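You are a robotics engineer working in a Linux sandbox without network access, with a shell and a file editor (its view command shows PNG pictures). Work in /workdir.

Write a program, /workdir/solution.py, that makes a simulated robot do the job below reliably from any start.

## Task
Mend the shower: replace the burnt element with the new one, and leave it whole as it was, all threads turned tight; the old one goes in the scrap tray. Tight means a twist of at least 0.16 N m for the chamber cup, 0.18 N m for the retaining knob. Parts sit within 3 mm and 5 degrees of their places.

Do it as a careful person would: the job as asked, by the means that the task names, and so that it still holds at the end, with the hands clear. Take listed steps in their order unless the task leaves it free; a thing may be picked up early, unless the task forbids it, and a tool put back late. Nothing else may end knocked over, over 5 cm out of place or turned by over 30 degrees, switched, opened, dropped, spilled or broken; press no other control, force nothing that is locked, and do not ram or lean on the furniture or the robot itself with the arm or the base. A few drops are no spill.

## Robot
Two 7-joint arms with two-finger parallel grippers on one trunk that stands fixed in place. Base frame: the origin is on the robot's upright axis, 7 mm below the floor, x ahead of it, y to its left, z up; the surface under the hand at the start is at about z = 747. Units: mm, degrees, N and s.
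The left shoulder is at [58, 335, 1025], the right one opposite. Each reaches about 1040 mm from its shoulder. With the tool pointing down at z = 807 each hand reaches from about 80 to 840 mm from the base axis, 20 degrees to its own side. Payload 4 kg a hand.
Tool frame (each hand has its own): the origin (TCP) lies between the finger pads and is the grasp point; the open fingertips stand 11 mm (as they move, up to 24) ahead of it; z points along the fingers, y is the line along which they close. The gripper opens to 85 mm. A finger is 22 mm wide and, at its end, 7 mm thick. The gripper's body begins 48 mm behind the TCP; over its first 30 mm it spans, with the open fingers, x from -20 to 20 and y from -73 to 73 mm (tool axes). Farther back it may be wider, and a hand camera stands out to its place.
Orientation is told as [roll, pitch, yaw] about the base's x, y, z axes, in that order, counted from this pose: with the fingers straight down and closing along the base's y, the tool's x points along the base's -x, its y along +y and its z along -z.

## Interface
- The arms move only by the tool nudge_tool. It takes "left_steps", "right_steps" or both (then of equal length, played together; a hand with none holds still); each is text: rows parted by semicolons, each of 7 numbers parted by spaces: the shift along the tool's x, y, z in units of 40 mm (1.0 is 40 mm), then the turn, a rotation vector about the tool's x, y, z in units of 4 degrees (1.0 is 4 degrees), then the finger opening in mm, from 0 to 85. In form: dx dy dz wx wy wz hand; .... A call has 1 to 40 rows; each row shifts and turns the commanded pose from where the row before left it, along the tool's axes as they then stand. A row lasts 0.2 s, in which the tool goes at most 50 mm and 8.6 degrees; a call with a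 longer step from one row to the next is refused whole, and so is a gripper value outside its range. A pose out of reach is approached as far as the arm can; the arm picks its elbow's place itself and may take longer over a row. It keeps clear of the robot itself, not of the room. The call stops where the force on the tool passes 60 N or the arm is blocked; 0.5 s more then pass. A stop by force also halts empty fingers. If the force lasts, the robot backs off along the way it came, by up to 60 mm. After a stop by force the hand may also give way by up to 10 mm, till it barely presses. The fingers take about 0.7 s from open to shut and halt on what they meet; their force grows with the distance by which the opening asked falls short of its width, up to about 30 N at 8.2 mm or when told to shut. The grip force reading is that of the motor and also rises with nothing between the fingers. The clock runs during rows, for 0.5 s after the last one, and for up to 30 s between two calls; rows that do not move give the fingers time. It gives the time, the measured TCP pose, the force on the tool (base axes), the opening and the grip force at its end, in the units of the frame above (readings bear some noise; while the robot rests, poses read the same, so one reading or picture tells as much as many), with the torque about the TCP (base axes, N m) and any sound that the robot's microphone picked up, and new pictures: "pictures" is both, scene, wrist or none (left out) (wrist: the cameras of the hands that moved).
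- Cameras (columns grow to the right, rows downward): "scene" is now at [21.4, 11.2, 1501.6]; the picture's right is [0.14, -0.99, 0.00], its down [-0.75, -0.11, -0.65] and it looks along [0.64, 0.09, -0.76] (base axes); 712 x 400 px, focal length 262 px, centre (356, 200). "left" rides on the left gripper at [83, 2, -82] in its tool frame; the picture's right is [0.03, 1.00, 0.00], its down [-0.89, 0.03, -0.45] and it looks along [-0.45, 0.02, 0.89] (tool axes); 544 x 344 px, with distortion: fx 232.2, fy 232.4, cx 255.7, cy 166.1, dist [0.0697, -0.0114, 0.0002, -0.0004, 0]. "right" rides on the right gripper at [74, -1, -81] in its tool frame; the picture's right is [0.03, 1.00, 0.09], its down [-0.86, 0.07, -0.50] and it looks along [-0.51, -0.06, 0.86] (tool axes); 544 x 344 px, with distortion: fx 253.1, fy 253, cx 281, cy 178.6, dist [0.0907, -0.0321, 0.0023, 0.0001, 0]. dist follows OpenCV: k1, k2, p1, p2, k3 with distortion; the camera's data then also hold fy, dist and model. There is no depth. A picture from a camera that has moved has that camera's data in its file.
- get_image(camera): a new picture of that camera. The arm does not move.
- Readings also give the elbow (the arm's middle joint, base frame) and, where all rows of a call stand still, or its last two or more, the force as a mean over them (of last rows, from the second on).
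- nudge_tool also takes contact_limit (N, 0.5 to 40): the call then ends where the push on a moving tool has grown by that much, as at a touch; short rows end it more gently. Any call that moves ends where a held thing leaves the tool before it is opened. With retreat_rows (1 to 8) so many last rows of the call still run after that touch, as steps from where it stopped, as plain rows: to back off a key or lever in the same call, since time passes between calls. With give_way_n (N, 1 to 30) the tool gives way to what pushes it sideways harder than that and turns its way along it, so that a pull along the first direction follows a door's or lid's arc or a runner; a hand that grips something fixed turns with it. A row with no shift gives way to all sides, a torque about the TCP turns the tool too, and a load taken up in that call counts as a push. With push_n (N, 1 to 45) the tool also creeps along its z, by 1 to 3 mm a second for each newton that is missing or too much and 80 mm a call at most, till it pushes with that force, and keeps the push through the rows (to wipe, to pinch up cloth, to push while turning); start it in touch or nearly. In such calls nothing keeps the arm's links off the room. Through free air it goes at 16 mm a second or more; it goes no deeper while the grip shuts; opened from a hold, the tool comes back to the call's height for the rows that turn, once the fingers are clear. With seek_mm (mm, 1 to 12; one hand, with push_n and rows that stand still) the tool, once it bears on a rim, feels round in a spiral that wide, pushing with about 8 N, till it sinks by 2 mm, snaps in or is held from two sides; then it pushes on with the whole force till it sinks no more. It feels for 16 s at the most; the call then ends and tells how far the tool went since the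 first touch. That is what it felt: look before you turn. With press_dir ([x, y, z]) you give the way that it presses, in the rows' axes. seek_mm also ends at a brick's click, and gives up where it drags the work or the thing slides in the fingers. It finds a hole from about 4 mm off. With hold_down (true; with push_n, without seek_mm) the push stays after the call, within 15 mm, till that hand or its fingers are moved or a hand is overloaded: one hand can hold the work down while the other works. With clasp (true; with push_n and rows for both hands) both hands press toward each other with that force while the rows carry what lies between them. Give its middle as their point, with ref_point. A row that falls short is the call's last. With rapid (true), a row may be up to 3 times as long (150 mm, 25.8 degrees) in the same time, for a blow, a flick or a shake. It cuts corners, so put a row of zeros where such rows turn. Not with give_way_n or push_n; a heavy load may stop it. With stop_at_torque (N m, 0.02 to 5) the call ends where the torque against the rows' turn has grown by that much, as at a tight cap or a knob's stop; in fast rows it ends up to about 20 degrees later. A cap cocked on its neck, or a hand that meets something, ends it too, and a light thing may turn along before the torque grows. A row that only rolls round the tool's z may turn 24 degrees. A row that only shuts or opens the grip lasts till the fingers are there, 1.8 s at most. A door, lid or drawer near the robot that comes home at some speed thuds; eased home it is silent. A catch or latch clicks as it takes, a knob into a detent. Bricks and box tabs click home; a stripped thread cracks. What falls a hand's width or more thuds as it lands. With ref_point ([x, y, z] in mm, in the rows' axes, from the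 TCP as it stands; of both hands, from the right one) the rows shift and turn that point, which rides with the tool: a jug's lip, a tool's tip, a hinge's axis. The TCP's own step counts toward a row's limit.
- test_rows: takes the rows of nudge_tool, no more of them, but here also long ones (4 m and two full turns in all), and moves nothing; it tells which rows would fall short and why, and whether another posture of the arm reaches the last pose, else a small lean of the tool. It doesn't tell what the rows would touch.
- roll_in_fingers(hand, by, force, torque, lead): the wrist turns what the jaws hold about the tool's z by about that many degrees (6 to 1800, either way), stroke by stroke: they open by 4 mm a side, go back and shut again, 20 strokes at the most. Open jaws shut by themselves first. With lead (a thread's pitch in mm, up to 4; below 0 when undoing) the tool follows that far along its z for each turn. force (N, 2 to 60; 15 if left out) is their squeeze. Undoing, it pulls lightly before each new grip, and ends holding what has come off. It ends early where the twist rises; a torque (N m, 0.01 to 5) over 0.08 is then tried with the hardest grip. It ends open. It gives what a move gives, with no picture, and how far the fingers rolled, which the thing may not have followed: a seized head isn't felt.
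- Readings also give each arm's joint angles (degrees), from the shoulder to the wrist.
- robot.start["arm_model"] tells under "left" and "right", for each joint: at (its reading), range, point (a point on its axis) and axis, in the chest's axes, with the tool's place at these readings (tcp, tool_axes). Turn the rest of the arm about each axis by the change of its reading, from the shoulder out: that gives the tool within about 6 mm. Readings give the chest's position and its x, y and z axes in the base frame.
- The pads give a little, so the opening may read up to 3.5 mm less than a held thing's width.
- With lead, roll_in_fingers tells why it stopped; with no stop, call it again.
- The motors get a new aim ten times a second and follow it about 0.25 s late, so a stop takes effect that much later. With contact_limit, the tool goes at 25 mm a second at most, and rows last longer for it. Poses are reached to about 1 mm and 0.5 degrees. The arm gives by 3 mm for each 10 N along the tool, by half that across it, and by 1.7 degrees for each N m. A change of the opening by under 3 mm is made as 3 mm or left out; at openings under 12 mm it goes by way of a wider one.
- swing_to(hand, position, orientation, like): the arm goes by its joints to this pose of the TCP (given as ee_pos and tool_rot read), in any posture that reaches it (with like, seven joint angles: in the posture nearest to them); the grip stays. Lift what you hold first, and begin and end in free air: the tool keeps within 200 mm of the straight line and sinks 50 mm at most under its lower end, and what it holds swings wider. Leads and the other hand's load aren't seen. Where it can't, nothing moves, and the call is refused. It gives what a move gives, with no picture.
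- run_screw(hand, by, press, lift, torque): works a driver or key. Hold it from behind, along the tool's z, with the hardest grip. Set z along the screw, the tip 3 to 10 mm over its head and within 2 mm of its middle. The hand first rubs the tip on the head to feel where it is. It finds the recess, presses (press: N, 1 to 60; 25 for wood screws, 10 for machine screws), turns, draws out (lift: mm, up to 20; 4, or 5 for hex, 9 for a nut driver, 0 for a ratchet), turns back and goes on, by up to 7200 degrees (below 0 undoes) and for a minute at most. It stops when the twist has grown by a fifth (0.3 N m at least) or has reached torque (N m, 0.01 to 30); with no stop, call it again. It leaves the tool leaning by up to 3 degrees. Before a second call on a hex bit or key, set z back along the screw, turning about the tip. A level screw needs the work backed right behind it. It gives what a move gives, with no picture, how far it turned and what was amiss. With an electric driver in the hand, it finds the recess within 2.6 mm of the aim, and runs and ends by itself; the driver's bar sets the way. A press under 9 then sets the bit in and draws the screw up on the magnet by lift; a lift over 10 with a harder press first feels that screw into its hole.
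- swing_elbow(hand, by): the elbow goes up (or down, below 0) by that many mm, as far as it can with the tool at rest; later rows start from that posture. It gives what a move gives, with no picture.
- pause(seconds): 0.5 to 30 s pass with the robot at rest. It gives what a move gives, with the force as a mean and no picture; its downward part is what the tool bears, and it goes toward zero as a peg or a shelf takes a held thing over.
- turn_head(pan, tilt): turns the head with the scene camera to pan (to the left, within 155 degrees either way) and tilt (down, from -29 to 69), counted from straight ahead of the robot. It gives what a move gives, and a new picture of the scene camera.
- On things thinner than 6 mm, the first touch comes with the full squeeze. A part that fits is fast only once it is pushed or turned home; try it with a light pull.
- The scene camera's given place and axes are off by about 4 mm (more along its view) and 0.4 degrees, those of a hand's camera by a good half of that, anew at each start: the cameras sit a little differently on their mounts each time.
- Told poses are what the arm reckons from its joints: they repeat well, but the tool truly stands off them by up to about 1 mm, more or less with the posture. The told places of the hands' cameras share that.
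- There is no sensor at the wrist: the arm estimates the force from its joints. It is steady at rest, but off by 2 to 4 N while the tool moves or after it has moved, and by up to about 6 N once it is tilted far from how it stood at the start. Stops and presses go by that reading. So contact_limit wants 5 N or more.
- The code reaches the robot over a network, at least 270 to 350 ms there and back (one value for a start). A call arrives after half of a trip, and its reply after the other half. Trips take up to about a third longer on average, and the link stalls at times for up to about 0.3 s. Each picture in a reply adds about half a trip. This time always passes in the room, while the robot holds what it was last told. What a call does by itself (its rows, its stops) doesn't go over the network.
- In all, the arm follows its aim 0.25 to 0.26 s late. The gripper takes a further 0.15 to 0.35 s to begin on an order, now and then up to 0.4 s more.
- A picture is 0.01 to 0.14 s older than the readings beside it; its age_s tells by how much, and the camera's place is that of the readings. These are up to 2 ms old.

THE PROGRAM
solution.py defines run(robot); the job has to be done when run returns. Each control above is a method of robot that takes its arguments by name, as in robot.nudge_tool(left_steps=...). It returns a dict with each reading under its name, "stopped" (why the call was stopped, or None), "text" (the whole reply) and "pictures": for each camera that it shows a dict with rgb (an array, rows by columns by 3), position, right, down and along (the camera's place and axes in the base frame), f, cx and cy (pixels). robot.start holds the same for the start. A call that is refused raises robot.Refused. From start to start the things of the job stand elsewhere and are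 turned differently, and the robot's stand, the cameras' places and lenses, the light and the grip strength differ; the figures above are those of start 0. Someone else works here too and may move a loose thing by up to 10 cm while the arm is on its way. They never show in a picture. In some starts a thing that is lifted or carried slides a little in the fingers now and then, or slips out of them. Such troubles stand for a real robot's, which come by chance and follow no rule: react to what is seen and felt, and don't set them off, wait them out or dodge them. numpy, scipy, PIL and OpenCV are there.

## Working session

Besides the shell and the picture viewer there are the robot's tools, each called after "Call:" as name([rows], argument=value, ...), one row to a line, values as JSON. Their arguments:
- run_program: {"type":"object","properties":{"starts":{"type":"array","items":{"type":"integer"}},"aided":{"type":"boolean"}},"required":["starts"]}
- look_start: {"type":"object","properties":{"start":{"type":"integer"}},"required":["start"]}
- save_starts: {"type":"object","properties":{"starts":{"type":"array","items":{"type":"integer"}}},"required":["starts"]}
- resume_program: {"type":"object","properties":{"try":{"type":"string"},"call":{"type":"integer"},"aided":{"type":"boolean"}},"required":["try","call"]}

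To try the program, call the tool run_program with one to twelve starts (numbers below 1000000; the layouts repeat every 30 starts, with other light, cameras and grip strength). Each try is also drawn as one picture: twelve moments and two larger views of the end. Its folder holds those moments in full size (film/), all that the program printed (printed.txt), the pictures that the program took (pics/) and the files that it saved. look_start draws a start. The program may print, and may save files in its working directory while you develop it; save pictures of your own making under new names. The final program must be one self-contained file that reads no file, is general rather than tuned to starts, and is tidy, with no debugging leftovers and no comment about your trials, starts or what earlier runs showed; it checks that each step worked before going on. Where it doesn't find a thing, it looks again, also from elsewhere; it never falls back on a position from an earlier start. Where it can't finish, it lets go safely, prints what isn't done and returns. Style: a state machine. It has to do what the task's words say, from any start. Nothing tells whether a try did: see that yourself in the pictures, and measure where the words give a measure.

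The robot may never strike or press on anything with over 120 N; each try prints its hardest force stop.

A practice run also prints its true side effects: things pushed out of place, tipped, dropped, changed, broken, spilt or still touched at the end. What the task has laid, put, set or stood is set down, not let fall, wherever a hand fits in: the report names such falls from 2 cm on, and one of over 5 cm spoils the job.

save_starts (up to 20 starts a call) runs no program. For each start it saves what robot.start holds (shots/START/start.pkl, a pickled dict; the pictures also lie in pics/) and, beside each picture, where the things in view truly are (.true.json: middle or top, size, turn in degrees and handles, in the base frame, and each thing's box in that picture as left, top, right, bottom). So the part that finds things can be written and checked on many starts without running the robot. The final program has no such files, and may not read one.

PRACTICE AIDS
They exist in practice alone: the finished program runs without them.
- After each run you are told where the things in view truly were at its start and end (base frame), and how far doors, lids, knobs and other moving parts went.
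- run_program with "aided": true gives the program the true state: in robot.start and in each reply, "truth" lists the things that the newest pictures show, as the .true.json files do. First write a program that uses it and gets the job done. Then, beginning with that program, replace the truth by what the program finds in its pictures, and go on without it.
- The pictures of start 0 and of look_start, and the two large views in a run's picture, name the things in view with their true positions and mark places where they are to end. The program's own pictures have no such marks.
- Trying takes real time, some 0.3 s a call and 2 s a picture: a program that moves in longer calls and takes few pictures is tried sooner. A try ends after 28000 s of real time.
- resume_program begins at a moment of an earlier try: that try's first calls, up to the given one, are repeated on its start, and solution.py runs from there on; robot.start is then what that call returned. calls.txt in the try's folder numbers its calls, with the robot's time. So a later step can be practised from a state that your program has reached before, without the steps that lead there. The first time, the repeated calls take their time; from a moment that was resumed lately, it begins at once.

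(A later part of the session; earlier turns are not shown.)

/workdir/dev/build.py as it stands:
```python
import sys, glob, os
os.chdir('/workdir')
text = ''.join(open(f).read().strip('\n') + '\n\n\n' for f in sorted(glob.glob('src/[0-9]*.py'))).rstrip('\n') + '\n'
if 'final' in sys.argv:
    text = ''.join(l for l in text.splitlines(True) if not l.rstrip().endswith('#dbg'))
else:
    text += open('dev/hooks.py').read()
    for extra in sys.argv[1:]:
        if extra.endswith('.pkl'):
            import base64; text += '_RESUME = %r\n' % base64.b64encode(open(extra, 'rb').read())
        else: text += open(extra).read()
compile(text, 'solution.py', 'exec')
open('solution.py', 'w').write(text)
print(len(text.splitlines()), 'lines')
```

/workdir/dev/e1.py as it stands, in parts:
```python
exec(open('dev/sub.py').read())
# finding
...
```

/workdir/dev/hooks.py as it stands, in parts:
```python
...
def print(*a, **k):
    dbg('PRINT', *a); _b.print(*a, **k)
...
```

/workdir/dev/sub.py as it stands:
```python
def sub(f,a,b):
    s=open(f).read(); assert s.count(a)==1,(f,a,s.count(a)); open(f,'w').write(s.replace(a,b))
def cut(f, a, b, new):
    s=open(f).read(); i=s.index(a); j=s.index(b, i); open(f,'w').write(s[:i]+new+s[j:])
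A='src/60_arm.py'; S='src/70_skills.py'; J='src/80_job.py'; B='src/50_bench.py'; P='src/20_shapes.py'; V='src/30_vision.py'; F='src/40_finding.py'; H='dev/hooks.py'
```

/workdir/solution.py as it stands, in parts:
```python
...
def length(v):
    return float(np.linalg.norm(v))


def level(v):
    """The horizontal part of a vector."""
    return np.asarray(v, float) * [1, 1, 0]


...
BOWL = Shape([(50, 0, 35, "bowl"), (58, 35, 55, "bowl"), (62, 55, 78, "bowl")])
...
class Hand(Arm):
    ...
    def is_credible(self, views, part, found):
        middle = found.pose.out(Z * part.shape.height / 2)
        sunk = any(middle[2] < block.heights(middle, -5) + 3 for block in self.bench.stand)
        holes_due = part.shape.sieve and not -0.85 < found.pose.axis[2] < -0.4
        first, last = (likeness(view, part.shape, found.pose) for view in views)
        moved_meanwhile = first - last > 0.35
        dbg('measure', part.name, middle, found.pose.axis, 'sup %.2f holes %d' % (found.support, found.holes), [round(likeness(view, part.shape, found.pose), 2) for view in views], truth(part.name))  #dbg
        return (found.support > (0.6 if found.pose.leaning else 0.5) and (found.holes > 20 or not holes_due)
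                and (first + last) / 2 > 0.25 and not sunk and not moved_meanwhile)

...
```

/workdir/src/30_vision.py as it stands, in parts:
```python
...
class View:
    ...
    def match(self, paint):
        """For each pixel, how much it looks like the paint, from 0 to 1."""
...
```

Call:
run_program(starts=[205,209,210,215,216,217,219,220,222,235], aided=true)

```text
start 205: the program ran to its end; ended at 1046 s after 417 calls; force stops 0; side effects: none; picture: runs/047_start205/film.png
truly, at the start (base frame, mm): spray plate middle [642.0, -38.0, 844.0], turned -84.0 degrees; new element middle [653.0, -187.0, 761.0], turned -96.0 degrees; retaining knob middle [642.0, -38.0, 877.0], turned -84.0 degrees; scrap tray top [792.0, 215.0, 752.0], turned -3.0 degrees; clamped shower body middle [662.0, -36.0, 786.0], turned -84.0 degrees
truly, at the end (base frame, mm): spray plate middle [642.0, -38.0, 844.0], turned -130.0 degrees; retaining knob middle [642.0, -38.0, 877.0], turned 36.0 degrees; burnt element middle [795.0, 214.0, 775.0], turned -27.0 degrees; scrap tray top [792.0, 215.0, 752.0], turned -3.0 degrees
open_shower: the cup slipped out of the fingers
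The cup took a twist of 0.51 N m.
The knob took a twist of 0.38 N m.
The shower is mended.
t=1046 calls=417

start 209: the program ran to its end; ended at 1218 s after 458 calls; force stops 0; side effects: none; picture: runs/047_start209/film.png
truly, at the start (base frame, mm): spray plate middle [598.0, -96.0, 842.0], turned -98.0 degrees; new element middle [526.0, -284.0, 759.0], turned 128.0 degrees; retaining knob middle [598.0, -96.0, 876.0], turned -98.0 degrees; scrap tray top [731.0, 89.0, 750.0], turned 112.0 degrees; clamped shower body middle [618.0, -99.0, 784.0], turned -98.0 degrees; scrap tray middle [731.0, 89.0, 756.0], turned 112.0 degrees; shower work board middle [754.0, -127.0, 740.0], turned -93.0 degrees
truly, at the end (base frame, mm): spray plate middle [598.0, -96.0, 842.0], turned -124.0 degrees; chamber cup middle [597.0, -95.0, 845.0], turned 114.0 degrees; retaining knob middle [597.0, -95.0, 876.0], turned -38.0 degrees; burnt element middle [730.0, 89.0, 772.0], turned 142.0 degrees; scrap tray top [731.0, 89.0, 750.0], turned 112.0 degrees
open_shower: the cup slipped out of the fingers
The cup took a twist of 0.65 N m.
The knob took a twist of 0.43 N m.
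The shower is mended.
t=1218 calls=458

start 210: the program ran to its end; ended at 1249 s after 501 calls; force stops 0; side effects: none; picture: runs/047_start210/film.png
truly, at the start (base frame, mm): spray plate middle [660.0, 42.0, 859.0], turned -94.0 degrees; new element middle [614.0, -224.0, 772.0], turned -106.0 degrees; retaining knob middle [660.0, 42.0, 894.0], turned -94.0 degrees; scrap tray top [782.0, 272.0, 762.0], turned 49.0 degrees
truly, at the end (base frame, mm): spray plate middle [661.0, 42.0, 859.0], turned -120.0 degrees; retaining knob middle [661.0, 42.0, 894.0], turned 157.0 degrees; burnt element middle [781.0, 272.0, 786.0], turned -23.0 degrees; scrap tray top [782.0, 272.0, 762.0], turned 49.0 degrees
open_shower: the cup slipped out of the fingers
The cup took a twist of 0.83 N m.
close_shower: the plate slipped out of the fingers
close_shower: the plate slipped out of the fingers
The knob took a twist of 0.46 N m.
The shower is mended.
t=1249 calls=501

start 215: the program ran to its end; ended at 1137 s after 441 calls; force stops 0; side effects: none; picture: runs/047_start215/film.png
truly, at the start (base frame, mm): spray plate middle [665.0, -74.0, 834.0], turned -84.0 degrees; new element middle [629.0, -207.0, 754.0], turned 154.0 degrees; retaining knob middle [665.0, -74.0, 866.0], turned -84.0 degrees; scrap tray top [767.0, 182.0, 746.0], turned -19.0 degrees; clamped shower body middle [684.0, -72.0, 779.0], turned -84.0 degrees
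truly, at the end (base frame, mm): spray plate middle [665.0, -73.0, 834.0], turned -131.0 degrees; retaining knob middle [665.0, -73.0, 866.0], turned 38.0 degrees; burnt element middle [764.0, 182.0, 768.0], turned -8.0 degrees; scrap tray top [767.0, 182.0, 746.0], turned -19.0 degrees
open_shower: the cup slipped out of the fingers
The cup took a twist of 0.52 N m.
The knob took a twist of 0.39 N m.
The shower is mended.
t=1137 calls=441

start 216: the program ran to its end; ended at 1078 s after 404 calls; force stops 0; side effects: none; picture: runs/047_start216/film.png
truly, at the start (base frame, mm): spray plate middle [694.0, -49.0, 846.0], turned -67.0 degrees; new element middle [575.0, -214.0, 753.0], turned -170.0 degrees; retaining knob middle [694.0, -49.0, 879.0], turned -67.0 degrees; scrap tray top [765.0, 205.0, 756.0], turned 58.0 degrees
truly, at the end (base frame, mm): spray plate middle [695.0, -48.0, 846.0], turned -99.0 degrees; chamber cup middle [694.0, -49.0, 849.0], turned 174.0 degrees; retaining knob middle [694.0, -49.0, 879.0], turned 126.0 degrees; burnt element middle [764.0, 205.0, 778.0], turned -98.0 degrees; scrap tray top [766.0, 205.0, 756.0], turned 58.0 degrees
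open_shower: the knob slipped out of the fingers
open_shower: the cup slipped out of the fingers
The cup took a twist of 0.60 N m.
The knob took a twist of 0.35 N m.
The shower is mended.
t=1078 calls=404

start 217: the program ran to its end; ended at 992 s after 362 calls; force stops 0; side effects: none; picture: runs/047_start217/film.png
truly, at the start (base frame, mm): spray plate middle [666.0, -18.0, 853.0], turned -78.0 degrees; new element middle [525.0, -170.0, 757.0], turned 162.0 degrees; retaining knob middle [666.0, -18.0, 887.0], turned -78.0 degrees; scrap tray top [735.0, 222.0, 759.0], turned 180.0 degrees; clamped shower body middle [687.0, -13.0, 794.0], turned -78.0 degrees
truly, at the end (base frame, mm): spray plate middle [707.0, -258.0, 775.0], turned -85.0 degrees; new element middle [586.0, -197.0, 778.0], turned 132.0 degrees; chamber cup middle [253.0, 545.0, 769.0], turned 123.0 degrees; retaining knob middle [486.0, 20.0, 758.0], turned 177.0 degrees; burnt element middle [666.0, -18.0, 840.0], turned -78.0 degrees; scrap tray top [735.0, 222.0, 759.0], turned 180.0 degrees
open_shower: the cup slipped out of the fingers
clear_away: the fingers missed the cup
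clear_away: the fingers missed the cup
clear_away: the fingers missed the cup
clear_away: the fingers missed the cup
clear_away: the fingers missed the cup
clear_away: the fingers missed the cup
clear_away: the fingers missed the cup
clear_away: the fingers missed the cup
Not done: take the burnt element out and put it in the scrap tray; fit the new element; leave the shower closed and tight
t=992 calls=362

start 219: the program ran to its end; ended at 1099 s after 430 calls; force stops 0; side effects: none; picture: runs/047_start219/film.png
truly, at the start (base frame, mm): spray plate middle [636.0, -45.0, 839.0], turned -76.0 degrees; new element middle [484.0, -208.0, 744.0], turned 166.0 degrees; retaining knob middle [636.0, -45.0, 873.0], turned -76.0 degrees; scrap tray top [706.0, 186.0, 746.0], turned 85.0 degrees; clamped shower body middle [656.0, -40.0, 781.0], turned -76.0 degrees
truly, at the end (base frame, mm): spray plate middle [636.0, -46.0, 839.0], turned -108.0 degrees; retaining knob middle [636.0, -45.0, 873.0], turned -22.0 degrees; burnt element middle [705.0, 185.0, 769.0], turned -107.0 degrees; scrap tray top [706.0, 186.0, 746.0], turned 85.0 degrees
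open_shower: the cup slipped out of the fingers
clear_away: the cup slipped out of the fingers
The cup took a twist of 0.50 N m.
The knob took a twist of 0.36 N m.
The shower is mended.
t=1099 calls=430

start 220: the program ran to its end; ended at 1042 s after 419 calls; force stops 0; side effects: none; picture: runs/047_start220/film.png
truly, at the start (base frame, mm): spray plate middle [642.0, -81.0, 853.0], turned -70.0 degrees; new element middle [598.0, -318.0, 773.0], turned -169.0 degrees; retaining knob middle [642.0, -81.0, 885.0], turned -70.0 degrees; scrap tray top [764.0, 147.0, 764.0], turned 34.0 degrees; clamped shower body middle [661.0, -74.0, 797.0], turned -70.0 degrees
truly, at the end (base frame, mm): spray plate middle [643.0, -81.0, 853.0], turned -116.0 degrees; chamber cup middle [643.0, -81.0, 856.0], turned 67.0 degrees; retaining knob middle [643.0, -81.0, 885.0], turned 50.0 degrees; burnt element middle [767.0, 146.0, 785.0], turned 175.0 degrees; scrap tray top [764.0, 147.0, 764.0], turned 34.0 degrees
open_shower: the cup slipped out of the fingers
The cup took a twist of 0.85 N m.
The knob took a twist of 0.47 N m.
The shower is mended.
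t=1042 calls=419

start 222: the program ran to its end; ended at 547 s after 231 calls; force stops 0; side effects: none; picture: runs/047_start222/film.png
truly, at the start (base frame, mm): spray plate middle [624.0, 31.0, 844.0], turned -77.0 degrees; new element middle [573.0, -208.0, 761.0], turned -82.0 degrees; retaining knob middle [624.0, 31.0, 877.0], turned -77.0 degrees; scrap tray top [725.0, 265.0, 752.0], turned -130.0 degrees; clamped shower body middle [644.0, 35.0, 786.0], turned -77.0 degrees
truly, at the end (base frame, mm): spray plate middle [624.0, 31.0, 844.0], turned 3.0 degrees; retaining knob middle [624.0, 31.0, 877.0], turned -6.0 degrees; burnt element middle [725.0, 265.0, 774.0], turned 163.0 degrees; scrap tray top [725.0, 265.0, 752.0], turned -130.0 degrees; scrap tray middle [725.0, 265.0, 759.0], turned -130.0 degrees
The cover took a twist of 0.52 N m.
The shower is mended.
t=547 calls=231

start 235: the program ran to its end; ended at 1038 s after 423 calls; force stops 0; side effects: none; picture: runs/047_start235/film.png
truly, at the start (base frame, mm): spray plate middle [642.0, -38.0, 844.0], turned -84.0 degrees; new element middle [653.0, -187.0, 761.0], turned -96.0 degrees; retaining knob middle [642.0, -38.0, 877.0], turned -84.0 degrees; scrap tray top [792.0, 215.0, 752.0], turned -3.0 degrees; clamped shower body middle [662.0, -36.0, 786.0], turned -84.0 degrees
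truly, at the end (base frame, mm): spray plate middle [641.0, -37.0, 844.0], turned -132.0 degrees; new element middle [642.0, -37.0, 831.0], turned -107.0 degrees; chamber cup middle [642.0, -37.0, 847.0], turned -105.0 degrees; retaining knob middle [642.0, -37.0, 877.0], turned 24.0 degrees; burnt element middle [795.0, 214.0, 775.0], turned -22.0 degrees; scrap tray top [792.0, 215.0, 752.0], turned -3.0 degrees
open_shower: the cup slipped out of the fingers
The cup took a twist of 0.40 N m.
The knob took a twist of 0.49 N m.
The shower is mended.
t=1038 calls=423
```

```bash
cd /workdir && for s in 205 209 210 215 216 219 220 235; do echo == $s; dev/l 047_start$s | grep -E 'measure cup' | head -3 | cut -c1-200; done; echo == 217; dev/l 047_start217 | sed -n '/forced/,$p' | head -24
```

```text
== 205
[192 510] measure cup [367.45  92.96 774.13] [0. 0. 1.] sup 0.80 holes 0 [0.65, 0.64] T:[367.0, 93.0, 775.0] yaw 121.0 tilt 0 z [737.0, 814.0] size 49.0
[260 678] measure cup [367.31  92.24 773.79] [0. 0. 1.] sup 0.63 holes 0 [0.59, 0.51] T:[367.0, 93.0, 775.0] yaw 121.0 tilt 0 z [737.0, 814.0] size 49.0
== 209
[175 475] measure cup [572.83  80.86 771.71] [-0.95  0.3   0.  ] sup 0.81 holes 0 [0.7, 0.66] T:[573.0, 81.0, 770.0] yaw 73.0 tilt 90 z [736.0, 805.0] size 49.0
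[190 511] measure cup [577.95  85.71 771.75] [-0.98 -0.2   0.  ] sup 0.70 holes 0 [0.66, 0.55] T:[578.0, 86.0, 770.0] yaw 102.0 tilt 90 z [736.0, 805.0] size 49.0
[206 558] measure cup [575.91  82.6  784.15] [0. 0. 1.] sup 1.00 holes 0 [0.73, 0.69] T:[576.0, 83.0, 784.0] yaw -136.0 tilt 0 z [746.0, 823.0] size 49.0
== 210
[165 470] measure cup [462.38  64.76 786.06] [0. 0. 1.] sup 0.85 holes 0 [0.77, 0.69] T:[462.0, 65.0, 787.0] yaw 50.0 tilt 0 z [747.0, 828.0] size 51.0
[248 663] measure cup [462.17  64.57 785.99] [0. 0. 1.] sup 0.86 holes 0 [0.78, 0.64] T:[462.0, 65.0, 787.0] yaw 50.0 tilt 0 z [747.0, 828.0] size 51.0
== 215
[171 480] measure cup [ 807.49 -325.79  765.81] [-0.41 -0.69 -0.6 ] sup 0.86 holes 0 [0.71, 0.69] T:[808.0, -326.0, 767.0] yaw 81.0 tilt 127 z [722.0, 811.0] size 47.0
[186 516] measure cup [ 705.63 -252.94  765.08] [-0.03 -1.    0.  ] sup 0.88 holes 0 [0.71, 0.71] T:[706.0, -253.0, 766.0] yaw 179.0 tilt 90 z [736.0, 795.0] size 47.0
[201 558] measure cup [ 704.65 -254.56  777.84] [0. 0. 1.] sup 0.88 holes 0 [0.67, 0.7] T:[705.0, -254.0, 779.0] yaw 70.0 tilt 0 z [742.0, 816.0] size 47.0
== 216
[185 514] measure cup [ 433.23 -204.03  764.44] [-0.29 -0.96  0.  ] sup 0.83 holes 0 [0.79, 0.71] T:[434.0, -205.0, 764.0] yaw 164.0 tilt 90 z [736.0, 793.0] size 48.0
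[200 551] measure cup [ 513.96 -149.69  777.63] [0. 0. 1.] sup 0.91 holes 0 [0.77, 0.76] T:[514.0, -149.0, 778.0] yaw -60.0 tilt 0 z [740.0, 816.0] size 48.0
[265 706] measure cup [ 513.69 -149.69  777.63] [0. 0. 1.] sup 0.93 holes 0 [0.74, 0.75] T:[514.0, -149.0, 778.0] yaw -60.0 tilt 0 z [740.0, 816.0] size 48.0
== 219
[179 482] measure cup [ 737.98 -336.05  767.79] [ 0.9  -0.44  0.  ] sup 0.86 holes 0 [0.59, 0.62] T:[739.0, -336.0, 767.0] yaw 65.0 tilt 90 z [734.0, 801.0] size 49.0
[198 531] measure cup [ 698.   -310.65  767.1 ] [ 0.76 -0.65  0.  ] sup 0.87 holes 0 [0.67, 0.71] T:[699.0, -311.0, 766.0] yaw 50.0 tilt 90 z [732.0, 801.0] size 49.0
[214 574] measure cup [ 674.2  -307.33  768.  ] [ 0.76 -0.65  0.  ] sup 0.81 holes 0 [0.67, 0.69] T:[676.0, -308.0, 767.0] yaw 50.0 tilt 90 z [733.0, 802.0] size 49.0
== 220
[179 470] measure cup [ 328.22 -245.74  772.99] [0.55 0.84 0.  ] sup 0.78 holes 0 [0.72, 0.67] T:[328.0, -245.0, 772.0] yaw -33.0 tilt 90 z [740.0, 804.0] size 47.0
[194 511] measure cup [ 482.85 -140.61  785.63] [0. 0. 1.] sup 0.90 holes 0 [0.6, 0.61] T:[482.0, -140.0, 786.0] yaw 87.0 tilt 0 z [748.0, 823.0] size 47.0
[259 666] measure cup [ 482.88 -140.19  786.03] [0. 0. 1.] sup 0.91 holes 0 [0.65, 0.6] T:[482.0, -140.0, 786.0] yaw 87.0 tilt 0 z [748.0, 823.0] size 47.0
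== 235
[190 496] measure cup [423.76  92.8  773.72] [0. 0. 1.] sup 0.86 holes 0 [0.68, 0.59] T:[423.0, 93.0, 775.0] yaw 115.0 tilt 0 z [737.0, 814.0] size 49.0
[258 658] measure cup [423.34  92.96 774.9 ] [0. 0. 1.] sup 0.87 holes 0 [0.63, 0.63] T:[423.0, 93.0, 775.0] yaw 115.0 tilt 0 z [737.0, 814.0] size 49.0
== 217
[173 489] PRINT forced: drop cup
[173 489] PRINT open_shower: the cup slipped out of the fingers
[178 506] STATE open_shower
[178 506] STATE clear_away
[195 547] measure cup [675.63  19.22 849.65] [0. 0. 1.] sup 0.37 holes 0 [0.36, 0.28] 
[199 557] measure cup [701.74 -22.8  800.95] [-0.65 -0.76  0.1 ] sup 0.37 holes 0 [0.38, 0.34] 
[203 569] measure cup [669.48  23.81 831.4 ] [-0.84  0.54 -0.02] sup 0.39 holes 0 [0.37, 0.42] 
[207 579] measure cup [678.25  17.92 849.32] [0. 0. 1.] sup 0.50 holes 0 [0.44, 0.34] 
[212 597] measure cup [712.73  -6.   832.13] [0.38 0.91 0.18] sup 0.36 holes 0 [0.34, 0.36] 
[216 607] measure cup [703.49 -12.35 846.79] [0. 0. 1.] sup 0.54 holes 0 [0.38, 0.28] 
[220 618] shut cup w-width -49.1 off [ 0.04  0.23 12.32]
[220 618] PRINT clear_away: the fingers missed the cup
[224 627] STATE clear_away
[229 639] measure cup [671.62  18.69 822.77] [0.98 0.19 0.11] sup 0.43 holes 0 [0.38, 0.29] 
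[233 650] measure cup [702.93 -11.29 846.48] [0. 0. 1.] sup 0.53 holes 0 [0.32, 0.32] 
[237 660] shut cup w-width -49.1 off [-0.32 -0.4  11.82]
[237 660] PRINT clear_away: the fingers missed the cup
[241 669] STATE clear_away
[246 682] measure cup [705.41 -10.19 861.15] [0.05 0.37 0.93] sup 0.67 holes 0 [0.3, 0.32] 
[250 697] shut cup w-width -49.1 off [-2.86  0.13 11.9 ]
[250 697] PRINT clear_away: the fingers missed the cup
[254 706] STATE clear_away
[261 722] measure cup [703.3  -11.63 846.49] [0. 0. 1.] sup 0.53 holes 0 [0.35, 0.29] 
[265 735] shut cup w-width -49.1 off [ 0.02  0.05 11.71]
```

```bash
cd /workdir && cat > /tmp/st.py <<'EOF'
import glob,re,numpy as np
rows=[]
for f in sorted(glob.glob('runs/0[34]*/log.txt')):
    L=open(f).read().split('\n'); aided=any('T:[' in l for l in L)
    for l in L:
        m=re.match(r'\[(\d+) \d+\] measure ([a-z ]+) \[([^\]]+)\] \[([^\]]+)\] sup ([\d.]+) holes (\d+) \[([\d.]+), ([\d.]+)\] ?(T:\[([^\]]+)\])?',l)
        if not m: continue
        p=np.array(m[3].split(),float); t=np.array(m[10].split(','),float) if m[10] else None
        good=None if not aided else (t is not None and np.linalg.norm((p-t)[:2])<(40 if m[2]=='cover' else 8))
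        rows.append((m[2],good,float(m[5]),(float(m[7])+float(m[8]))/2,f[5:-8],m[1]))
for n in ('cup','knob','plate','cover','new element','burnt element'):
    g=sorted((round(s*l,2),s,round(l,2),f[4:]) for k,ok,s,l,f,c in rows if k==n and ok is not False and s>0.5 and l>0.25)
    b=sorted(((round(s*l,2),s,round(l,2),f[4:]) for k,ok,s,l,f,c in rows if k==n and ok is False and s>0.5 and l>0.25),reverse=True)
    print(n,len(g),'low good',g[:4],'\n    false',len(b),b[:4])
EOF
python3 /tmp/st.py
```

```text
cup 103 low good [(0.2, 0.53, 0.39, 'start149'), (0.25, 0.56, 0.46, 'start198'), (0.28, 0.67, 0.42, 'start198'), (0.33, 0.51, 0.66, 'start145')] 
    false 10 [(0.22, 0.7, 0.32, 'start217'), (0.21, 0.67, 0.31, 'start217'), (0.21, 0.54, 0.39, 'start217'), (0.19, 0.52, 0.37, 'start217')]
knob 67 low good [(0.3, 0.71, 0.42, 'start136'), (0.3, 0.82, 0.36, 'start136'), (0.32, 0.57, 0.57, 'start140'), (0.32, 0.69, 0.47, 'start223')] 
    false 0 []
plate 285 low good [(0.27, 0.55, 0.48, 'start219'), (0.37, 0.52, 0.7, 'start134'), (0.37, 0.52, 0.72, 'start134'), (0.39, 0.53, 0.73, 'start134')] 
    false 0 []
cover 56 low good [(0.22, 0.59, 0.37, 'start146'), (0.22, 0.88, 0.26, 'start161'), (0.27, 0.78, 0.34, 'start161'), (0.29, 0.73, 0.4, 'start146')] 
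    false 0 []
new element 306 low good [(0.3, 0.63, 0.47, 'start216'), (0.31, 0.59, 0.52, 'start149'), (0.31, 0.65, 0.48, 'start216'), (0.32, 0.58, 0.55, 'start135')] 
    false 0 []
burnt element 51 low good [(0.24, 0.62, 0.4, 'start135'), (0.24, 0.64, 0.37, 'start135'), (0.24, 0.67, 0.35, 'start136'), (0.25, 0.6, 0.42, 'start133')] 
    false 0 []
```

View /workdir/runs/047_start217/film.png

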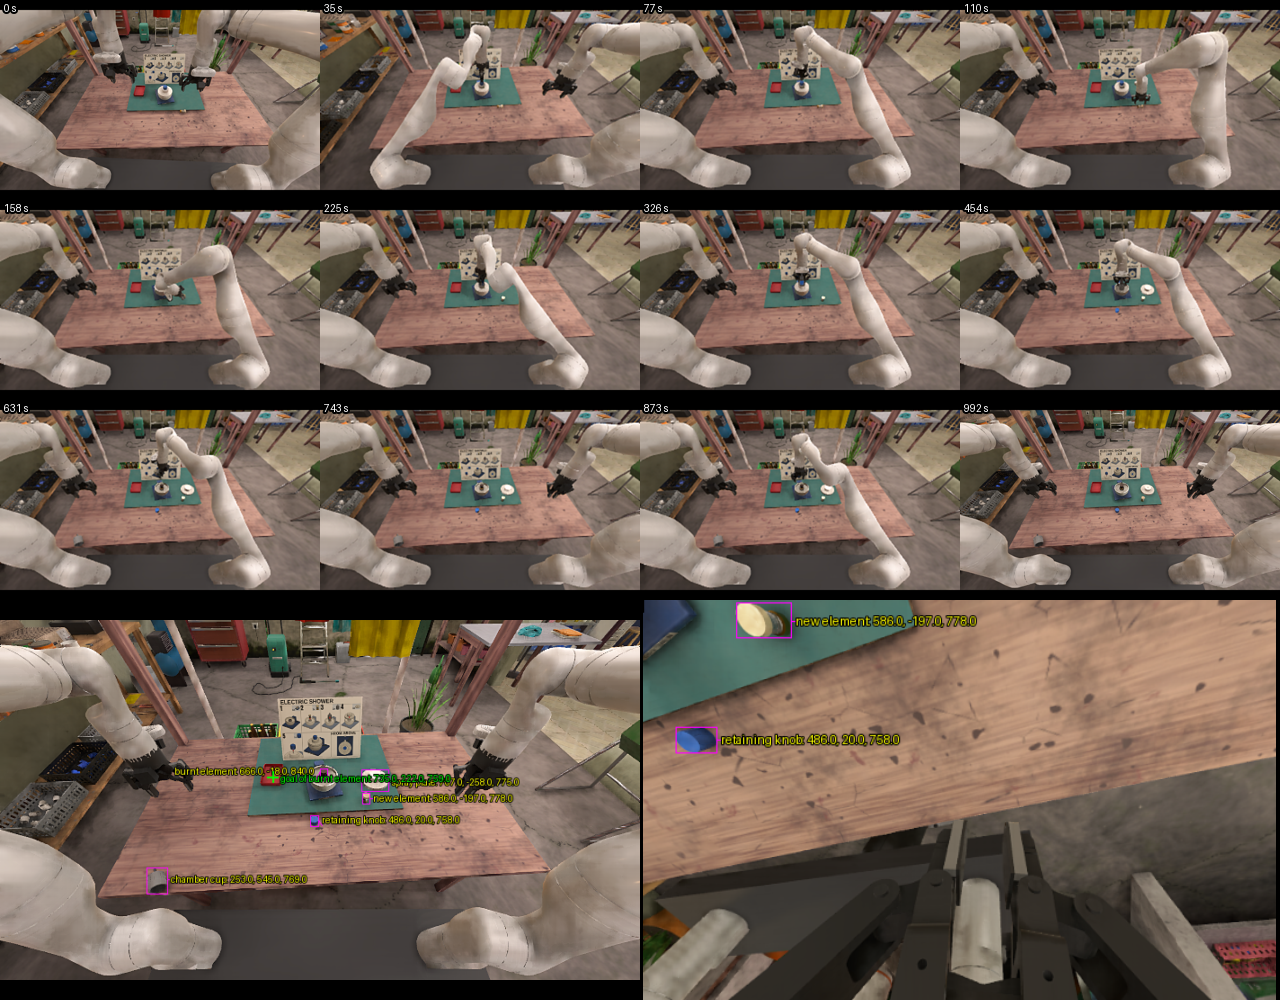

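```bash
cd /workdir && python3 - <<'EOF'
exec(open('dev/sub.py').read())
sub(S, """        moved_meanwhile = first - last > 0.35
""", """        alike, moved_meanwhile = (first + last) / 2, first - last > 0.35
        in_bowl = length(level(middle - self.shower.p)) < BOWL.radius
        mere_shade = part.name == "cup" and in_bowl and found.support * alike < 0.24    # which is just as grey
""")
sub(S, "and (first + last) / 2 > 0.25 and not sunk and not moved_meanwhile)", "and alike > 0.25 and not (sunk or moved_meanwhile or mere_shade))")
EOF
dev/tma '047_start2[01]*' '047_start2[23]*' 'cup' | cut -c1-200; python3 dev/build.py final && cp solution.py /tmp/final_2.py && md5sum solution.py && python3 /tmp/unused.py; awk 'length>120' solution.py; grep -n -i -E 'dbg|open\(|pickle|truth|trial|start [0-9]' solution.py; dev/l 047_start210 | grep -B4 -A7 'plate slipped' | cut -c1-200 | head -40
```

```text
20 cases 2.2 s each {'cup': (20, array([0.63, 0.79, 0.87]))}
5 cases 2.4 s each {'cup': (5, array([0.78, 0.81, 0.87]))}
1862 lines
5b689f779ea754322ca0ed33769c0b6f  solution.py
undefined set()
[299 783] shows char [np.float32(0.018627435), np.float32(0.012351328)]
[303 792] measure plate [420.68 -78.08 767.01] [0. 0. 1.] sup 0.92 holes 49 [0.89, 0.79] T:[421.0, -78.0, 767.0] yaw -121.0 tilt 0 z [747.0, 788.0] size 128.0
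[307 803] shut plate w-width -1.9 off [-0.93  0.93 20.29]
[311 810] shut plate w-width -1.9 off [-0.74 -0.89 20.5 ]
[312 812] PRINT close_shower: the plate slipped out of the fingers
[316 824] STATE close_shower
[316 824] STATE clear_away
[322 837] measure plate [417.71 -75.25 768.37] [0. 0. 1.] sup 0.94 holes 55 [0.85, 0.77] T:[418.0, -76.0, 767.0] yaw -125.0 tilt 0 z [747.0, 788.0] size 128.0
[322 837] STATE close_shower
[329 862] see_shower [-0.08 -0.22  1.1 ] sup 1.00 holes 0 T:[682.0, 40.0, 798.0] yaw -94.0 tilt 0 z [758.0, 838.0] size 154.0
[329 862] shows char [np.float32(0.009961031), np.float32(0.0188716)]
[333 874] measure plate [417.52 -76.39 766.74] [0. 0. 1.] sup 0.94 holes 54 [0.86, 0.85] T:[418.0, -76.0, 767.0] yaw -125.0 tilt 0 z [747.0, 788.0] size 128.0
[337 885] shut plate w-width -2.3 off [ 0.05  0.02 19.76]
[341 892] shut plate w-width -2.3 off [-0.18 -0.01 19.85]
[342 894] PRINT close_shower: the plate slipped out of the fingers
[346 906] STATE close_shower
[346 906] STATE clear_away
[352 919] measure plate [412.32 -76.79 768.48] [0. 0. 1.] sup 0.95 holes 53 [0.87, 0.83] T:[412.0, -78.0, 767.0] yaw -144.0 tilt 0 z [747.0, 788.0] size 128.0
[352 919] STATE close_shower
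[359 944] see_shower [0.03 0.14 1.46] sup 1.00 holes 0 T:[682.0, 40.0, 798.0] yaw -94.0 tilt 0 z [758.0, 838.0] size 154.0
[359 944] shows char [np.float32(0.008650245), np.float32(0.022653773)]
[363 956] measure plate [411.89 -77.72 766.86] [0. 0. 1.] sup 0.92 holes 55 [0.87, 0.79] T:[412.0, -78.0, 767.0] yaw -144.0 tilt 0 z [747.0, 788.0] size 128.0
```

```bash
cd /workdir && dev/l 047_start210 311 312 | cut -c1-330; grep -E '^\[(312|342) ' runs/047_start210/log.txt | grep nudge | cut -c150-500; dev/l 047_start210 341 342; dev/l 047_start210 371 373; grep -h 'slipped' runs/03[67]_*/printed.txt runs/04[345]_*/printed.txt | sort | uniq -c
```

```text
[311 810]   . nudge l 1  p [421.2, -80.0, 787.5] r [0.0, -0.1, 131.7] F [-0.1, -0.3, 0.6] Tz 0.03 w 57.2 30.7 j [63, 50, 26, 84, -26, 52, 19] 
[311 810] shut plate w-width -1.9 off [-0.74 -0.89 20.5 ]
[312 812]   . nudge l 17  p [421.9, -79.6, 957.4] r [0.3, 0.2, 131.6] F [-0.4, 0.5, -0.3] Tz -0.15 w 11.2 1.8 j [65, 38, 31, 73, -20, 74, 14] stopped in row 6 (left hand): the held thing left the tool; the commanded pose is now the measured one
[312 812] PRINT close_shower: the plate slipped out of the fingers
 in row 6 (left hand): the held thing left the tool; the commanded pose is now the measured one
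 in row 5 (left hand): the held thing left the tool; the commanded pose is now the measured one
[341 892]   . nudge l 1  p [417.6, -76.5, 786.6] r [0.0, 0.3, 131.4] F [-0.3, 0.4, -0.9] Tz -0.09 w 56.8 30.4 j [67, 50, 32, 86, -32, 52, 24] 
[341 892] shut plate w-width -2.3 off [-0.18 -0.01 19.85]
[342 894]   . nudge l 17  p [417.7, -76.7, 917.8] r [0.0, -0.1, 131.5] F [0.1, 0.8, -0.8] Tz -0.04 w 0.0 25.2 j [69, 41, 37, 78, -25, 69, 19] stopped in row 5 (left hand): the held thing left the tool; the commanded pose is now the measured one
[342 894] PRINT close_shower: the plate slipped out of the fingers
[371 974]   . nudge l 1  p [412.2, -77.6, 786.9] r [0.0, -0.2, 130.6] F [-0.9, 1.2, 0.0] Tz -0.13 w 58.4 31.2 j [67, 50, 32, 86, -31, 52, 24] 
[371 974] shut plate w-width -0.7 off [ 0.03  0.31 20.04]
[372 978]   . nudge l 17  p [660.2, 42.1, 970.2] r [-0.1, -0.3, 154.3] F [0.5, 1.0, -1.2] Tz -0.12 w 58.4 30.4 j [34, 58, 38, 29, -32, 98, 9] 
[372 978]    track [-0.36  0.7  -0.2 ] [ 0.13  0.05 -0.03]
[373 979]   . nudge l 1  p [660.7, 40.5, 970.5] r [-0.1, -0.3, 154.3] F [0.3, 0.5, -1.5] Tz -0.07 w 58.4 30.5 j [34, 59, 38, 28, -32, 98, 9] 
[373 979]    track [ 0.14 -0.9   0.1 ] [ 0.13  0.05 -0.03]
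      1 close_shower: the cup slipped out of the fingers
      1 close_shower: the plate slipped out of the fingers
      1 open_shower: the cup slipped out of the fingers
      2 open_shower: the knob slipped out of the fingers
      2 stand_new_element: the new element slipped out of the fingers
```

```bash
cd /workdir && cat runs/03[67]_*/log.txt runs/04[3467]_*/log.txt | grep 'shut plate' | awk '{print $6}' | sort -n | uniq -c | awk '{printf "%s:%s ", $2,$1}'; echo; for f in runs/03[67]_*/log.txt runs/04[3467]_*/log.txt; do grep -n 'PRINT.*slipped' $f | cut -d: -f1 | while read n; do head -$n $f | tail -2 | grep -q forced && continue; echo "== $f"; head -$n $f | grep ' shut ' | tail -1 | cut -c1-100; head -$n $f | grep '   \. nudge' | tail -2 | sed 's/ r \[[^]]*\]//; s/ j \[[^]]*\]//; s/; the comm.*//' | cut -c1-220; done; done; cat runs/0[23]*/log.txt | grep 'hold plate T: off' | sed 's/.*off(tool)//' | tail -24 | tr '\n' ' '
```

```text
-56.1:1 -2.6:1 -2.3:2 -2.1:4 -2.0:2 -1.9:3 -1.8:1 -1.7:5 -1.6:4 -1.5:4 -1.4:7 -1.3:4 -1.2:1 -1.1:3 -1.0:8 -0.9:7 -0.8:6 -0.7:6 -0.6:7 -0.5:7 -0.4:3 -0.3:3 -0.2:3 -0.1:9 0.0:4 0.1:2 
== runs/036_start180/log.txt
[280 712] shut plate w-width -1.7 off [-1.36 -1.   19.34]
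[280 712]   . nudge l 1  p [422.0, -81.5, 786.2] F [-0.1, 1.4, -1.5] Tz 0.19 w 57.2 34.5 
[281 714]   . nudge l 17  p [421.5, -81.1, 916.0] F [-1.2, 1.0, -1.2] Tz 0.17 w 4.4 0.6 stopped in row 5 (left hand): the held thing left the tool
== runs/037_start198/log.txt
[255 690] shut cup w-width -0.1 off [ 0.05 -0.06 11.39]
[263 713]   . nudge r 8 {'contact_limit': 6.0} p [615.8, -35.1, 882.7] F [0.6, 0.0, -3.2] Tz -0.26 w 0.0 28.7 
[264 717]   . nudge r 15 {'contact_limit': 12.0} p [616.3, -35.1, 926.5] F [-1.1, -0.6, -2.0] Tz -0.28 w 0.0 29.4 
== runs/043_start206/log.txt
[78 200] shut knob w-width -0.7 off [ 0.89  0.2  14.36]
[92 243]   . nudge l 8 {'contact_limit': 6.0} p [581.7, 14.2, 911.5] F [2.6, 0.2, -2.5] Tz -0.17 w 33.6 28.9 
[93 245]   . nudge l 16 {'contact_limit': 12.0} p [582.4, 13.2, 936.7] F [1.8, -0.2, -1.0] Tz -0.32 w 0.0 23.4 stopped in row 9 (left hand): the held thing left the tool
== runs/043_start208/log.txt
[44 117] shut new element w-width 0.8 off [-18.65  -0.49  15.99]
[44 117]   . nudge r 1  p [647.4, -256.3, 772.4] F [0.1, 0.4, -1.2] Tz -0.08 w 24.1 31.8 
[45 118]   . nudge r 25  p [646.5, -259.6, 820.9] F [-0.7, -0.5, 0.2] Tz -0.1 w 0.0 23.4 stopped in row 4 (right hand): the held thing left the tool
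== runs/044_start220/log.txt
[57 150] shut new element w-width -0.0 off [-11.8    0.08  30.52]
[57 150]   . nudge r 1  p [625.5, -275.3, 791.5] F [1.1, -0.1, -0.7] Tz -0.12 w 27.4 39.5 
[58 152]   . nudge r 20  p [621.7, -275.3, 838.2] F [0.2, -0.1, -2.1] Tz -0.08 w 0.0 31.4 stopped in row 5 (right hand): the held thing left the tool
== runs/047_start210/log.txt
[311 810] shut plate w-width -1.9 off [-0.74 -0.89 20.5 ]
[311 810]   . nudge l 1  p [421.2, -80.0, 787.5] F [-0.1, -0.3, 0.6] Tz 0.03 w 57.2 30.7 
[312 812]   . nudge l 17  p [421.9, -79.6, 957.4] F [-0.4, 0.5, -0.3] Tz -0.15 w 11.2 1.8 stopped in row 6 (left hand): the held thing left the tool
== runs/047_start210/log.txt
[341 892] shut plate w-width -2.3 off [-0.18 -0.01 19.85]
[341 892]   . nudge l 1  p [417.6, -76.5, 786.6] F [-0.3, 0.4, -0.9] Tz -0.09 w 56.8 30.4 
[342 894]   . nudge l 17  p [417.7, -76.7, 917.8] F [0.1, 0.8, -0.8] Tz -0.04 w 0.0 25.2 stopped in row 5 (left hand): the held thing left the tool
== runs/047_start216/log.txt
[76 199] shut knob w-width -0.6 off [ 1.51  0.31 12.52]
[115 326]   . nudge r 15 {'contact_limit': 12.0} p [694.8, -48.6, 950.9] F [0.8, 0.3, -0.1] Tz 0.05 w 30.0 33.1 
[117 330]   . nudge r 14  p [514.8, -28.2, 804.0] F [0.4, -0.4, 1.5] Tz 0.1 w 0.0 25.3 stopped in row 14 (right hand): the held thing left the tool
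== runs/047_start219/log.txt
[184 502] shut cup w-width 0.5 off [-14.07   0.42   8.15]
[184 502]   . nudge r 1  p [725.1, -330.3, 775.9] F [0.4, -0.6, -1.6] Tz 0.15 w 48.7 31.8 
[185 504]   . nudge r 5  p [671.5, -295.7, 815.2] F [-1.8, -1.3, 18.9] Tz 0.12 w 0.0 22.2 stopped in row 4 (right hand): the held thing left the tool
 [-0.44  0.32 -1.09] tilt 0/1  [ 0.64 -0.01 -0.72] tilt 1/0  [-0.71 -0.02 -0.04] tilt 0/0  [-0.37 -0.17  0.32] tilt 0/0  [ 0.13 -0.42 -0.8 ] tilt 0/0  [-0.01  0.26  0.06] tilt 0/0  [ 0.81 -0.56 -0.34] tilt 0/0  [ 0.33 -0.4  -0.41] tilt 0/0  [ 0.04 -0.38 -0.42] tilt 0/0  [ 0.31  0.25 -1.43] tilt 0/0  [-0.95 -0.53  0.69] tilt 0/0  [-0.26 -0.97 -0.54] tilt 0/0  [0.02 0.19 3.34] tilt 0/0  [-0.2   0.16 -0.12] tilt 0/0  [-1.16 -0.55  1.39] tilt 0/0  [0.28 0.46 0.09] tilt 0/0  [-0.84 -0.9   0.32] tilt 0/0  [ 0.02 -0.75 -0.19] tilt 0/0  [-0.1   1.07  4.18] tilt 1/0  [-2.24  0.71  0.16] tilt 0/0  [-0.73  0.22  0.54] tilt 0/0  [-0.42  1.28  0.03] tilt 0/0  [-0.81 -0.05  0.58] tilt 0/0  [0.09 0.81 0.45] tilt 0/0 
```

```bash
cd /workdir && sed -n '309,314p' runs/047_start210/calls.txt; cat > solution.py <<'EOF'
def run(robot):
    def show(tag, r):
        t = {t['name']: t for t in r.get('truth', [])}.get('spray plate', {})
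        print(tag, r.get('left_ee_pos'), r.get('left_gripper_width'), r.get('left_ft_force'), t.get('centre'), t.get('yaw'), t.get('tilt'), r['stopped'], r.get('heard'))
    show('start', robot.nudge_tool(left_steps='0 0 0 0 0 0 0', pictures='wrist'))
    for k in range(6):
        show(k, robot.nudge_tool(left_steps=';'.join(['0 0 -0.1 0 0 0 0'] * 3), pictures='wrist'))
    show('fast', robot.nudge_tool(left_steps=';'.join(['0 0 -0.85 0 0 0 0'] * 3), pictures='wrist'))
EOF
```

```text
309 807.0 s nudge_tool
310 808.1 s nudge_tool
311 810.3 s nudge_tool
312 812.5 s nudge_tool
313 814.2 s nudge_tool
314 815.7 s nudge_tool
```

Call:
resume_program(try="047_start210", call=311, aided=true)

```text
start 210: the program ran to its end; ended at 823 s after 8 calls; force stops 0; side effects: none; picture: runs/048_start210/film.png
truly, at the start (base frame, mm): spray plate middle [660.0, 42.0, 859.0], turned -94.0 degrees; new element middle [614.0, -224.0, 772.0], turned -106.0 degrees; retaining knob middle [660.0, 42.0, 894.0], turned -94.0 degrees; scrap tray top [782.0, 272.0, 762.0], turned 49.0 degrees
truly, at the end (base frame, mm): spray plate middle [423.0, -76.0, 767.0], turned -119.0 degrees; clamped shower body middle [682.0, 40.0, 798.0], turned -94.0 degrees; shower work board middle [801.0, 40.0, 752.0], turned -97.0 degrees
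start [421.4, -80.1, 787.4] 57.2 [0.0, -0.3, 0.4] [421.0, -79.0, 767.0] -121.0 0 None None
0 [420.8, -79.9, 799.6] 57.2 [0.0, 0.2, -0.5] [420.0, -79.0, 780.0] -121.0 0 None None
1 [421.6, -80.4, 811.8] 57.2 [-0.2, 0.7, -0.9] [421.0, -80.0, 792.0] -121.0 0 None None
2 [421.4, -79.9, 823.6] 57.2 [-0.3, 0.8, -1.1] [421.0, -79.0, 804.0] -121.0 0 None None
3 [421.4, -80.2, 835.7] 57.2 [-1.0, 0.6, -2.0] [421.0, -79.0, 816.0] -121.0 0 None None
4 [421.9, -80.3, 847.6] 57.2 [-0.7, 0.8, -1.6] [421.0, -80.0, 828.0] -121.0 0 None None
5 [421.6, -80.4, 859.7] 55.6 [-0.8, 1.2, -0.4] [422.0, -79.0, 792.0] -123.0 3 None None
fast [421.6, -80.3, 868.9] 0.0 [-0.7, 1.5, 0.5] [423.0, -76.0, 767.0] -119.0 0 stopped in row 1 (left hand): the held thing left the tool; the commanded pose is now the measured one None
```

```bash
cd /workdir && python3 dev/build.py final && md5sum solution.py /tmp/final_2.py && python3 -c "import ast;ast.parse(open('solution.py').read())" && tail -4 solution.py
```

```text
1862 lines
5b689f779ea754322ca0ed33769c0b6f  solution.py
5b689f779ea754322ca0ed33769c0b6f  /tmp/final_2.py


def run(robot):
    Repair(robot).run()
```

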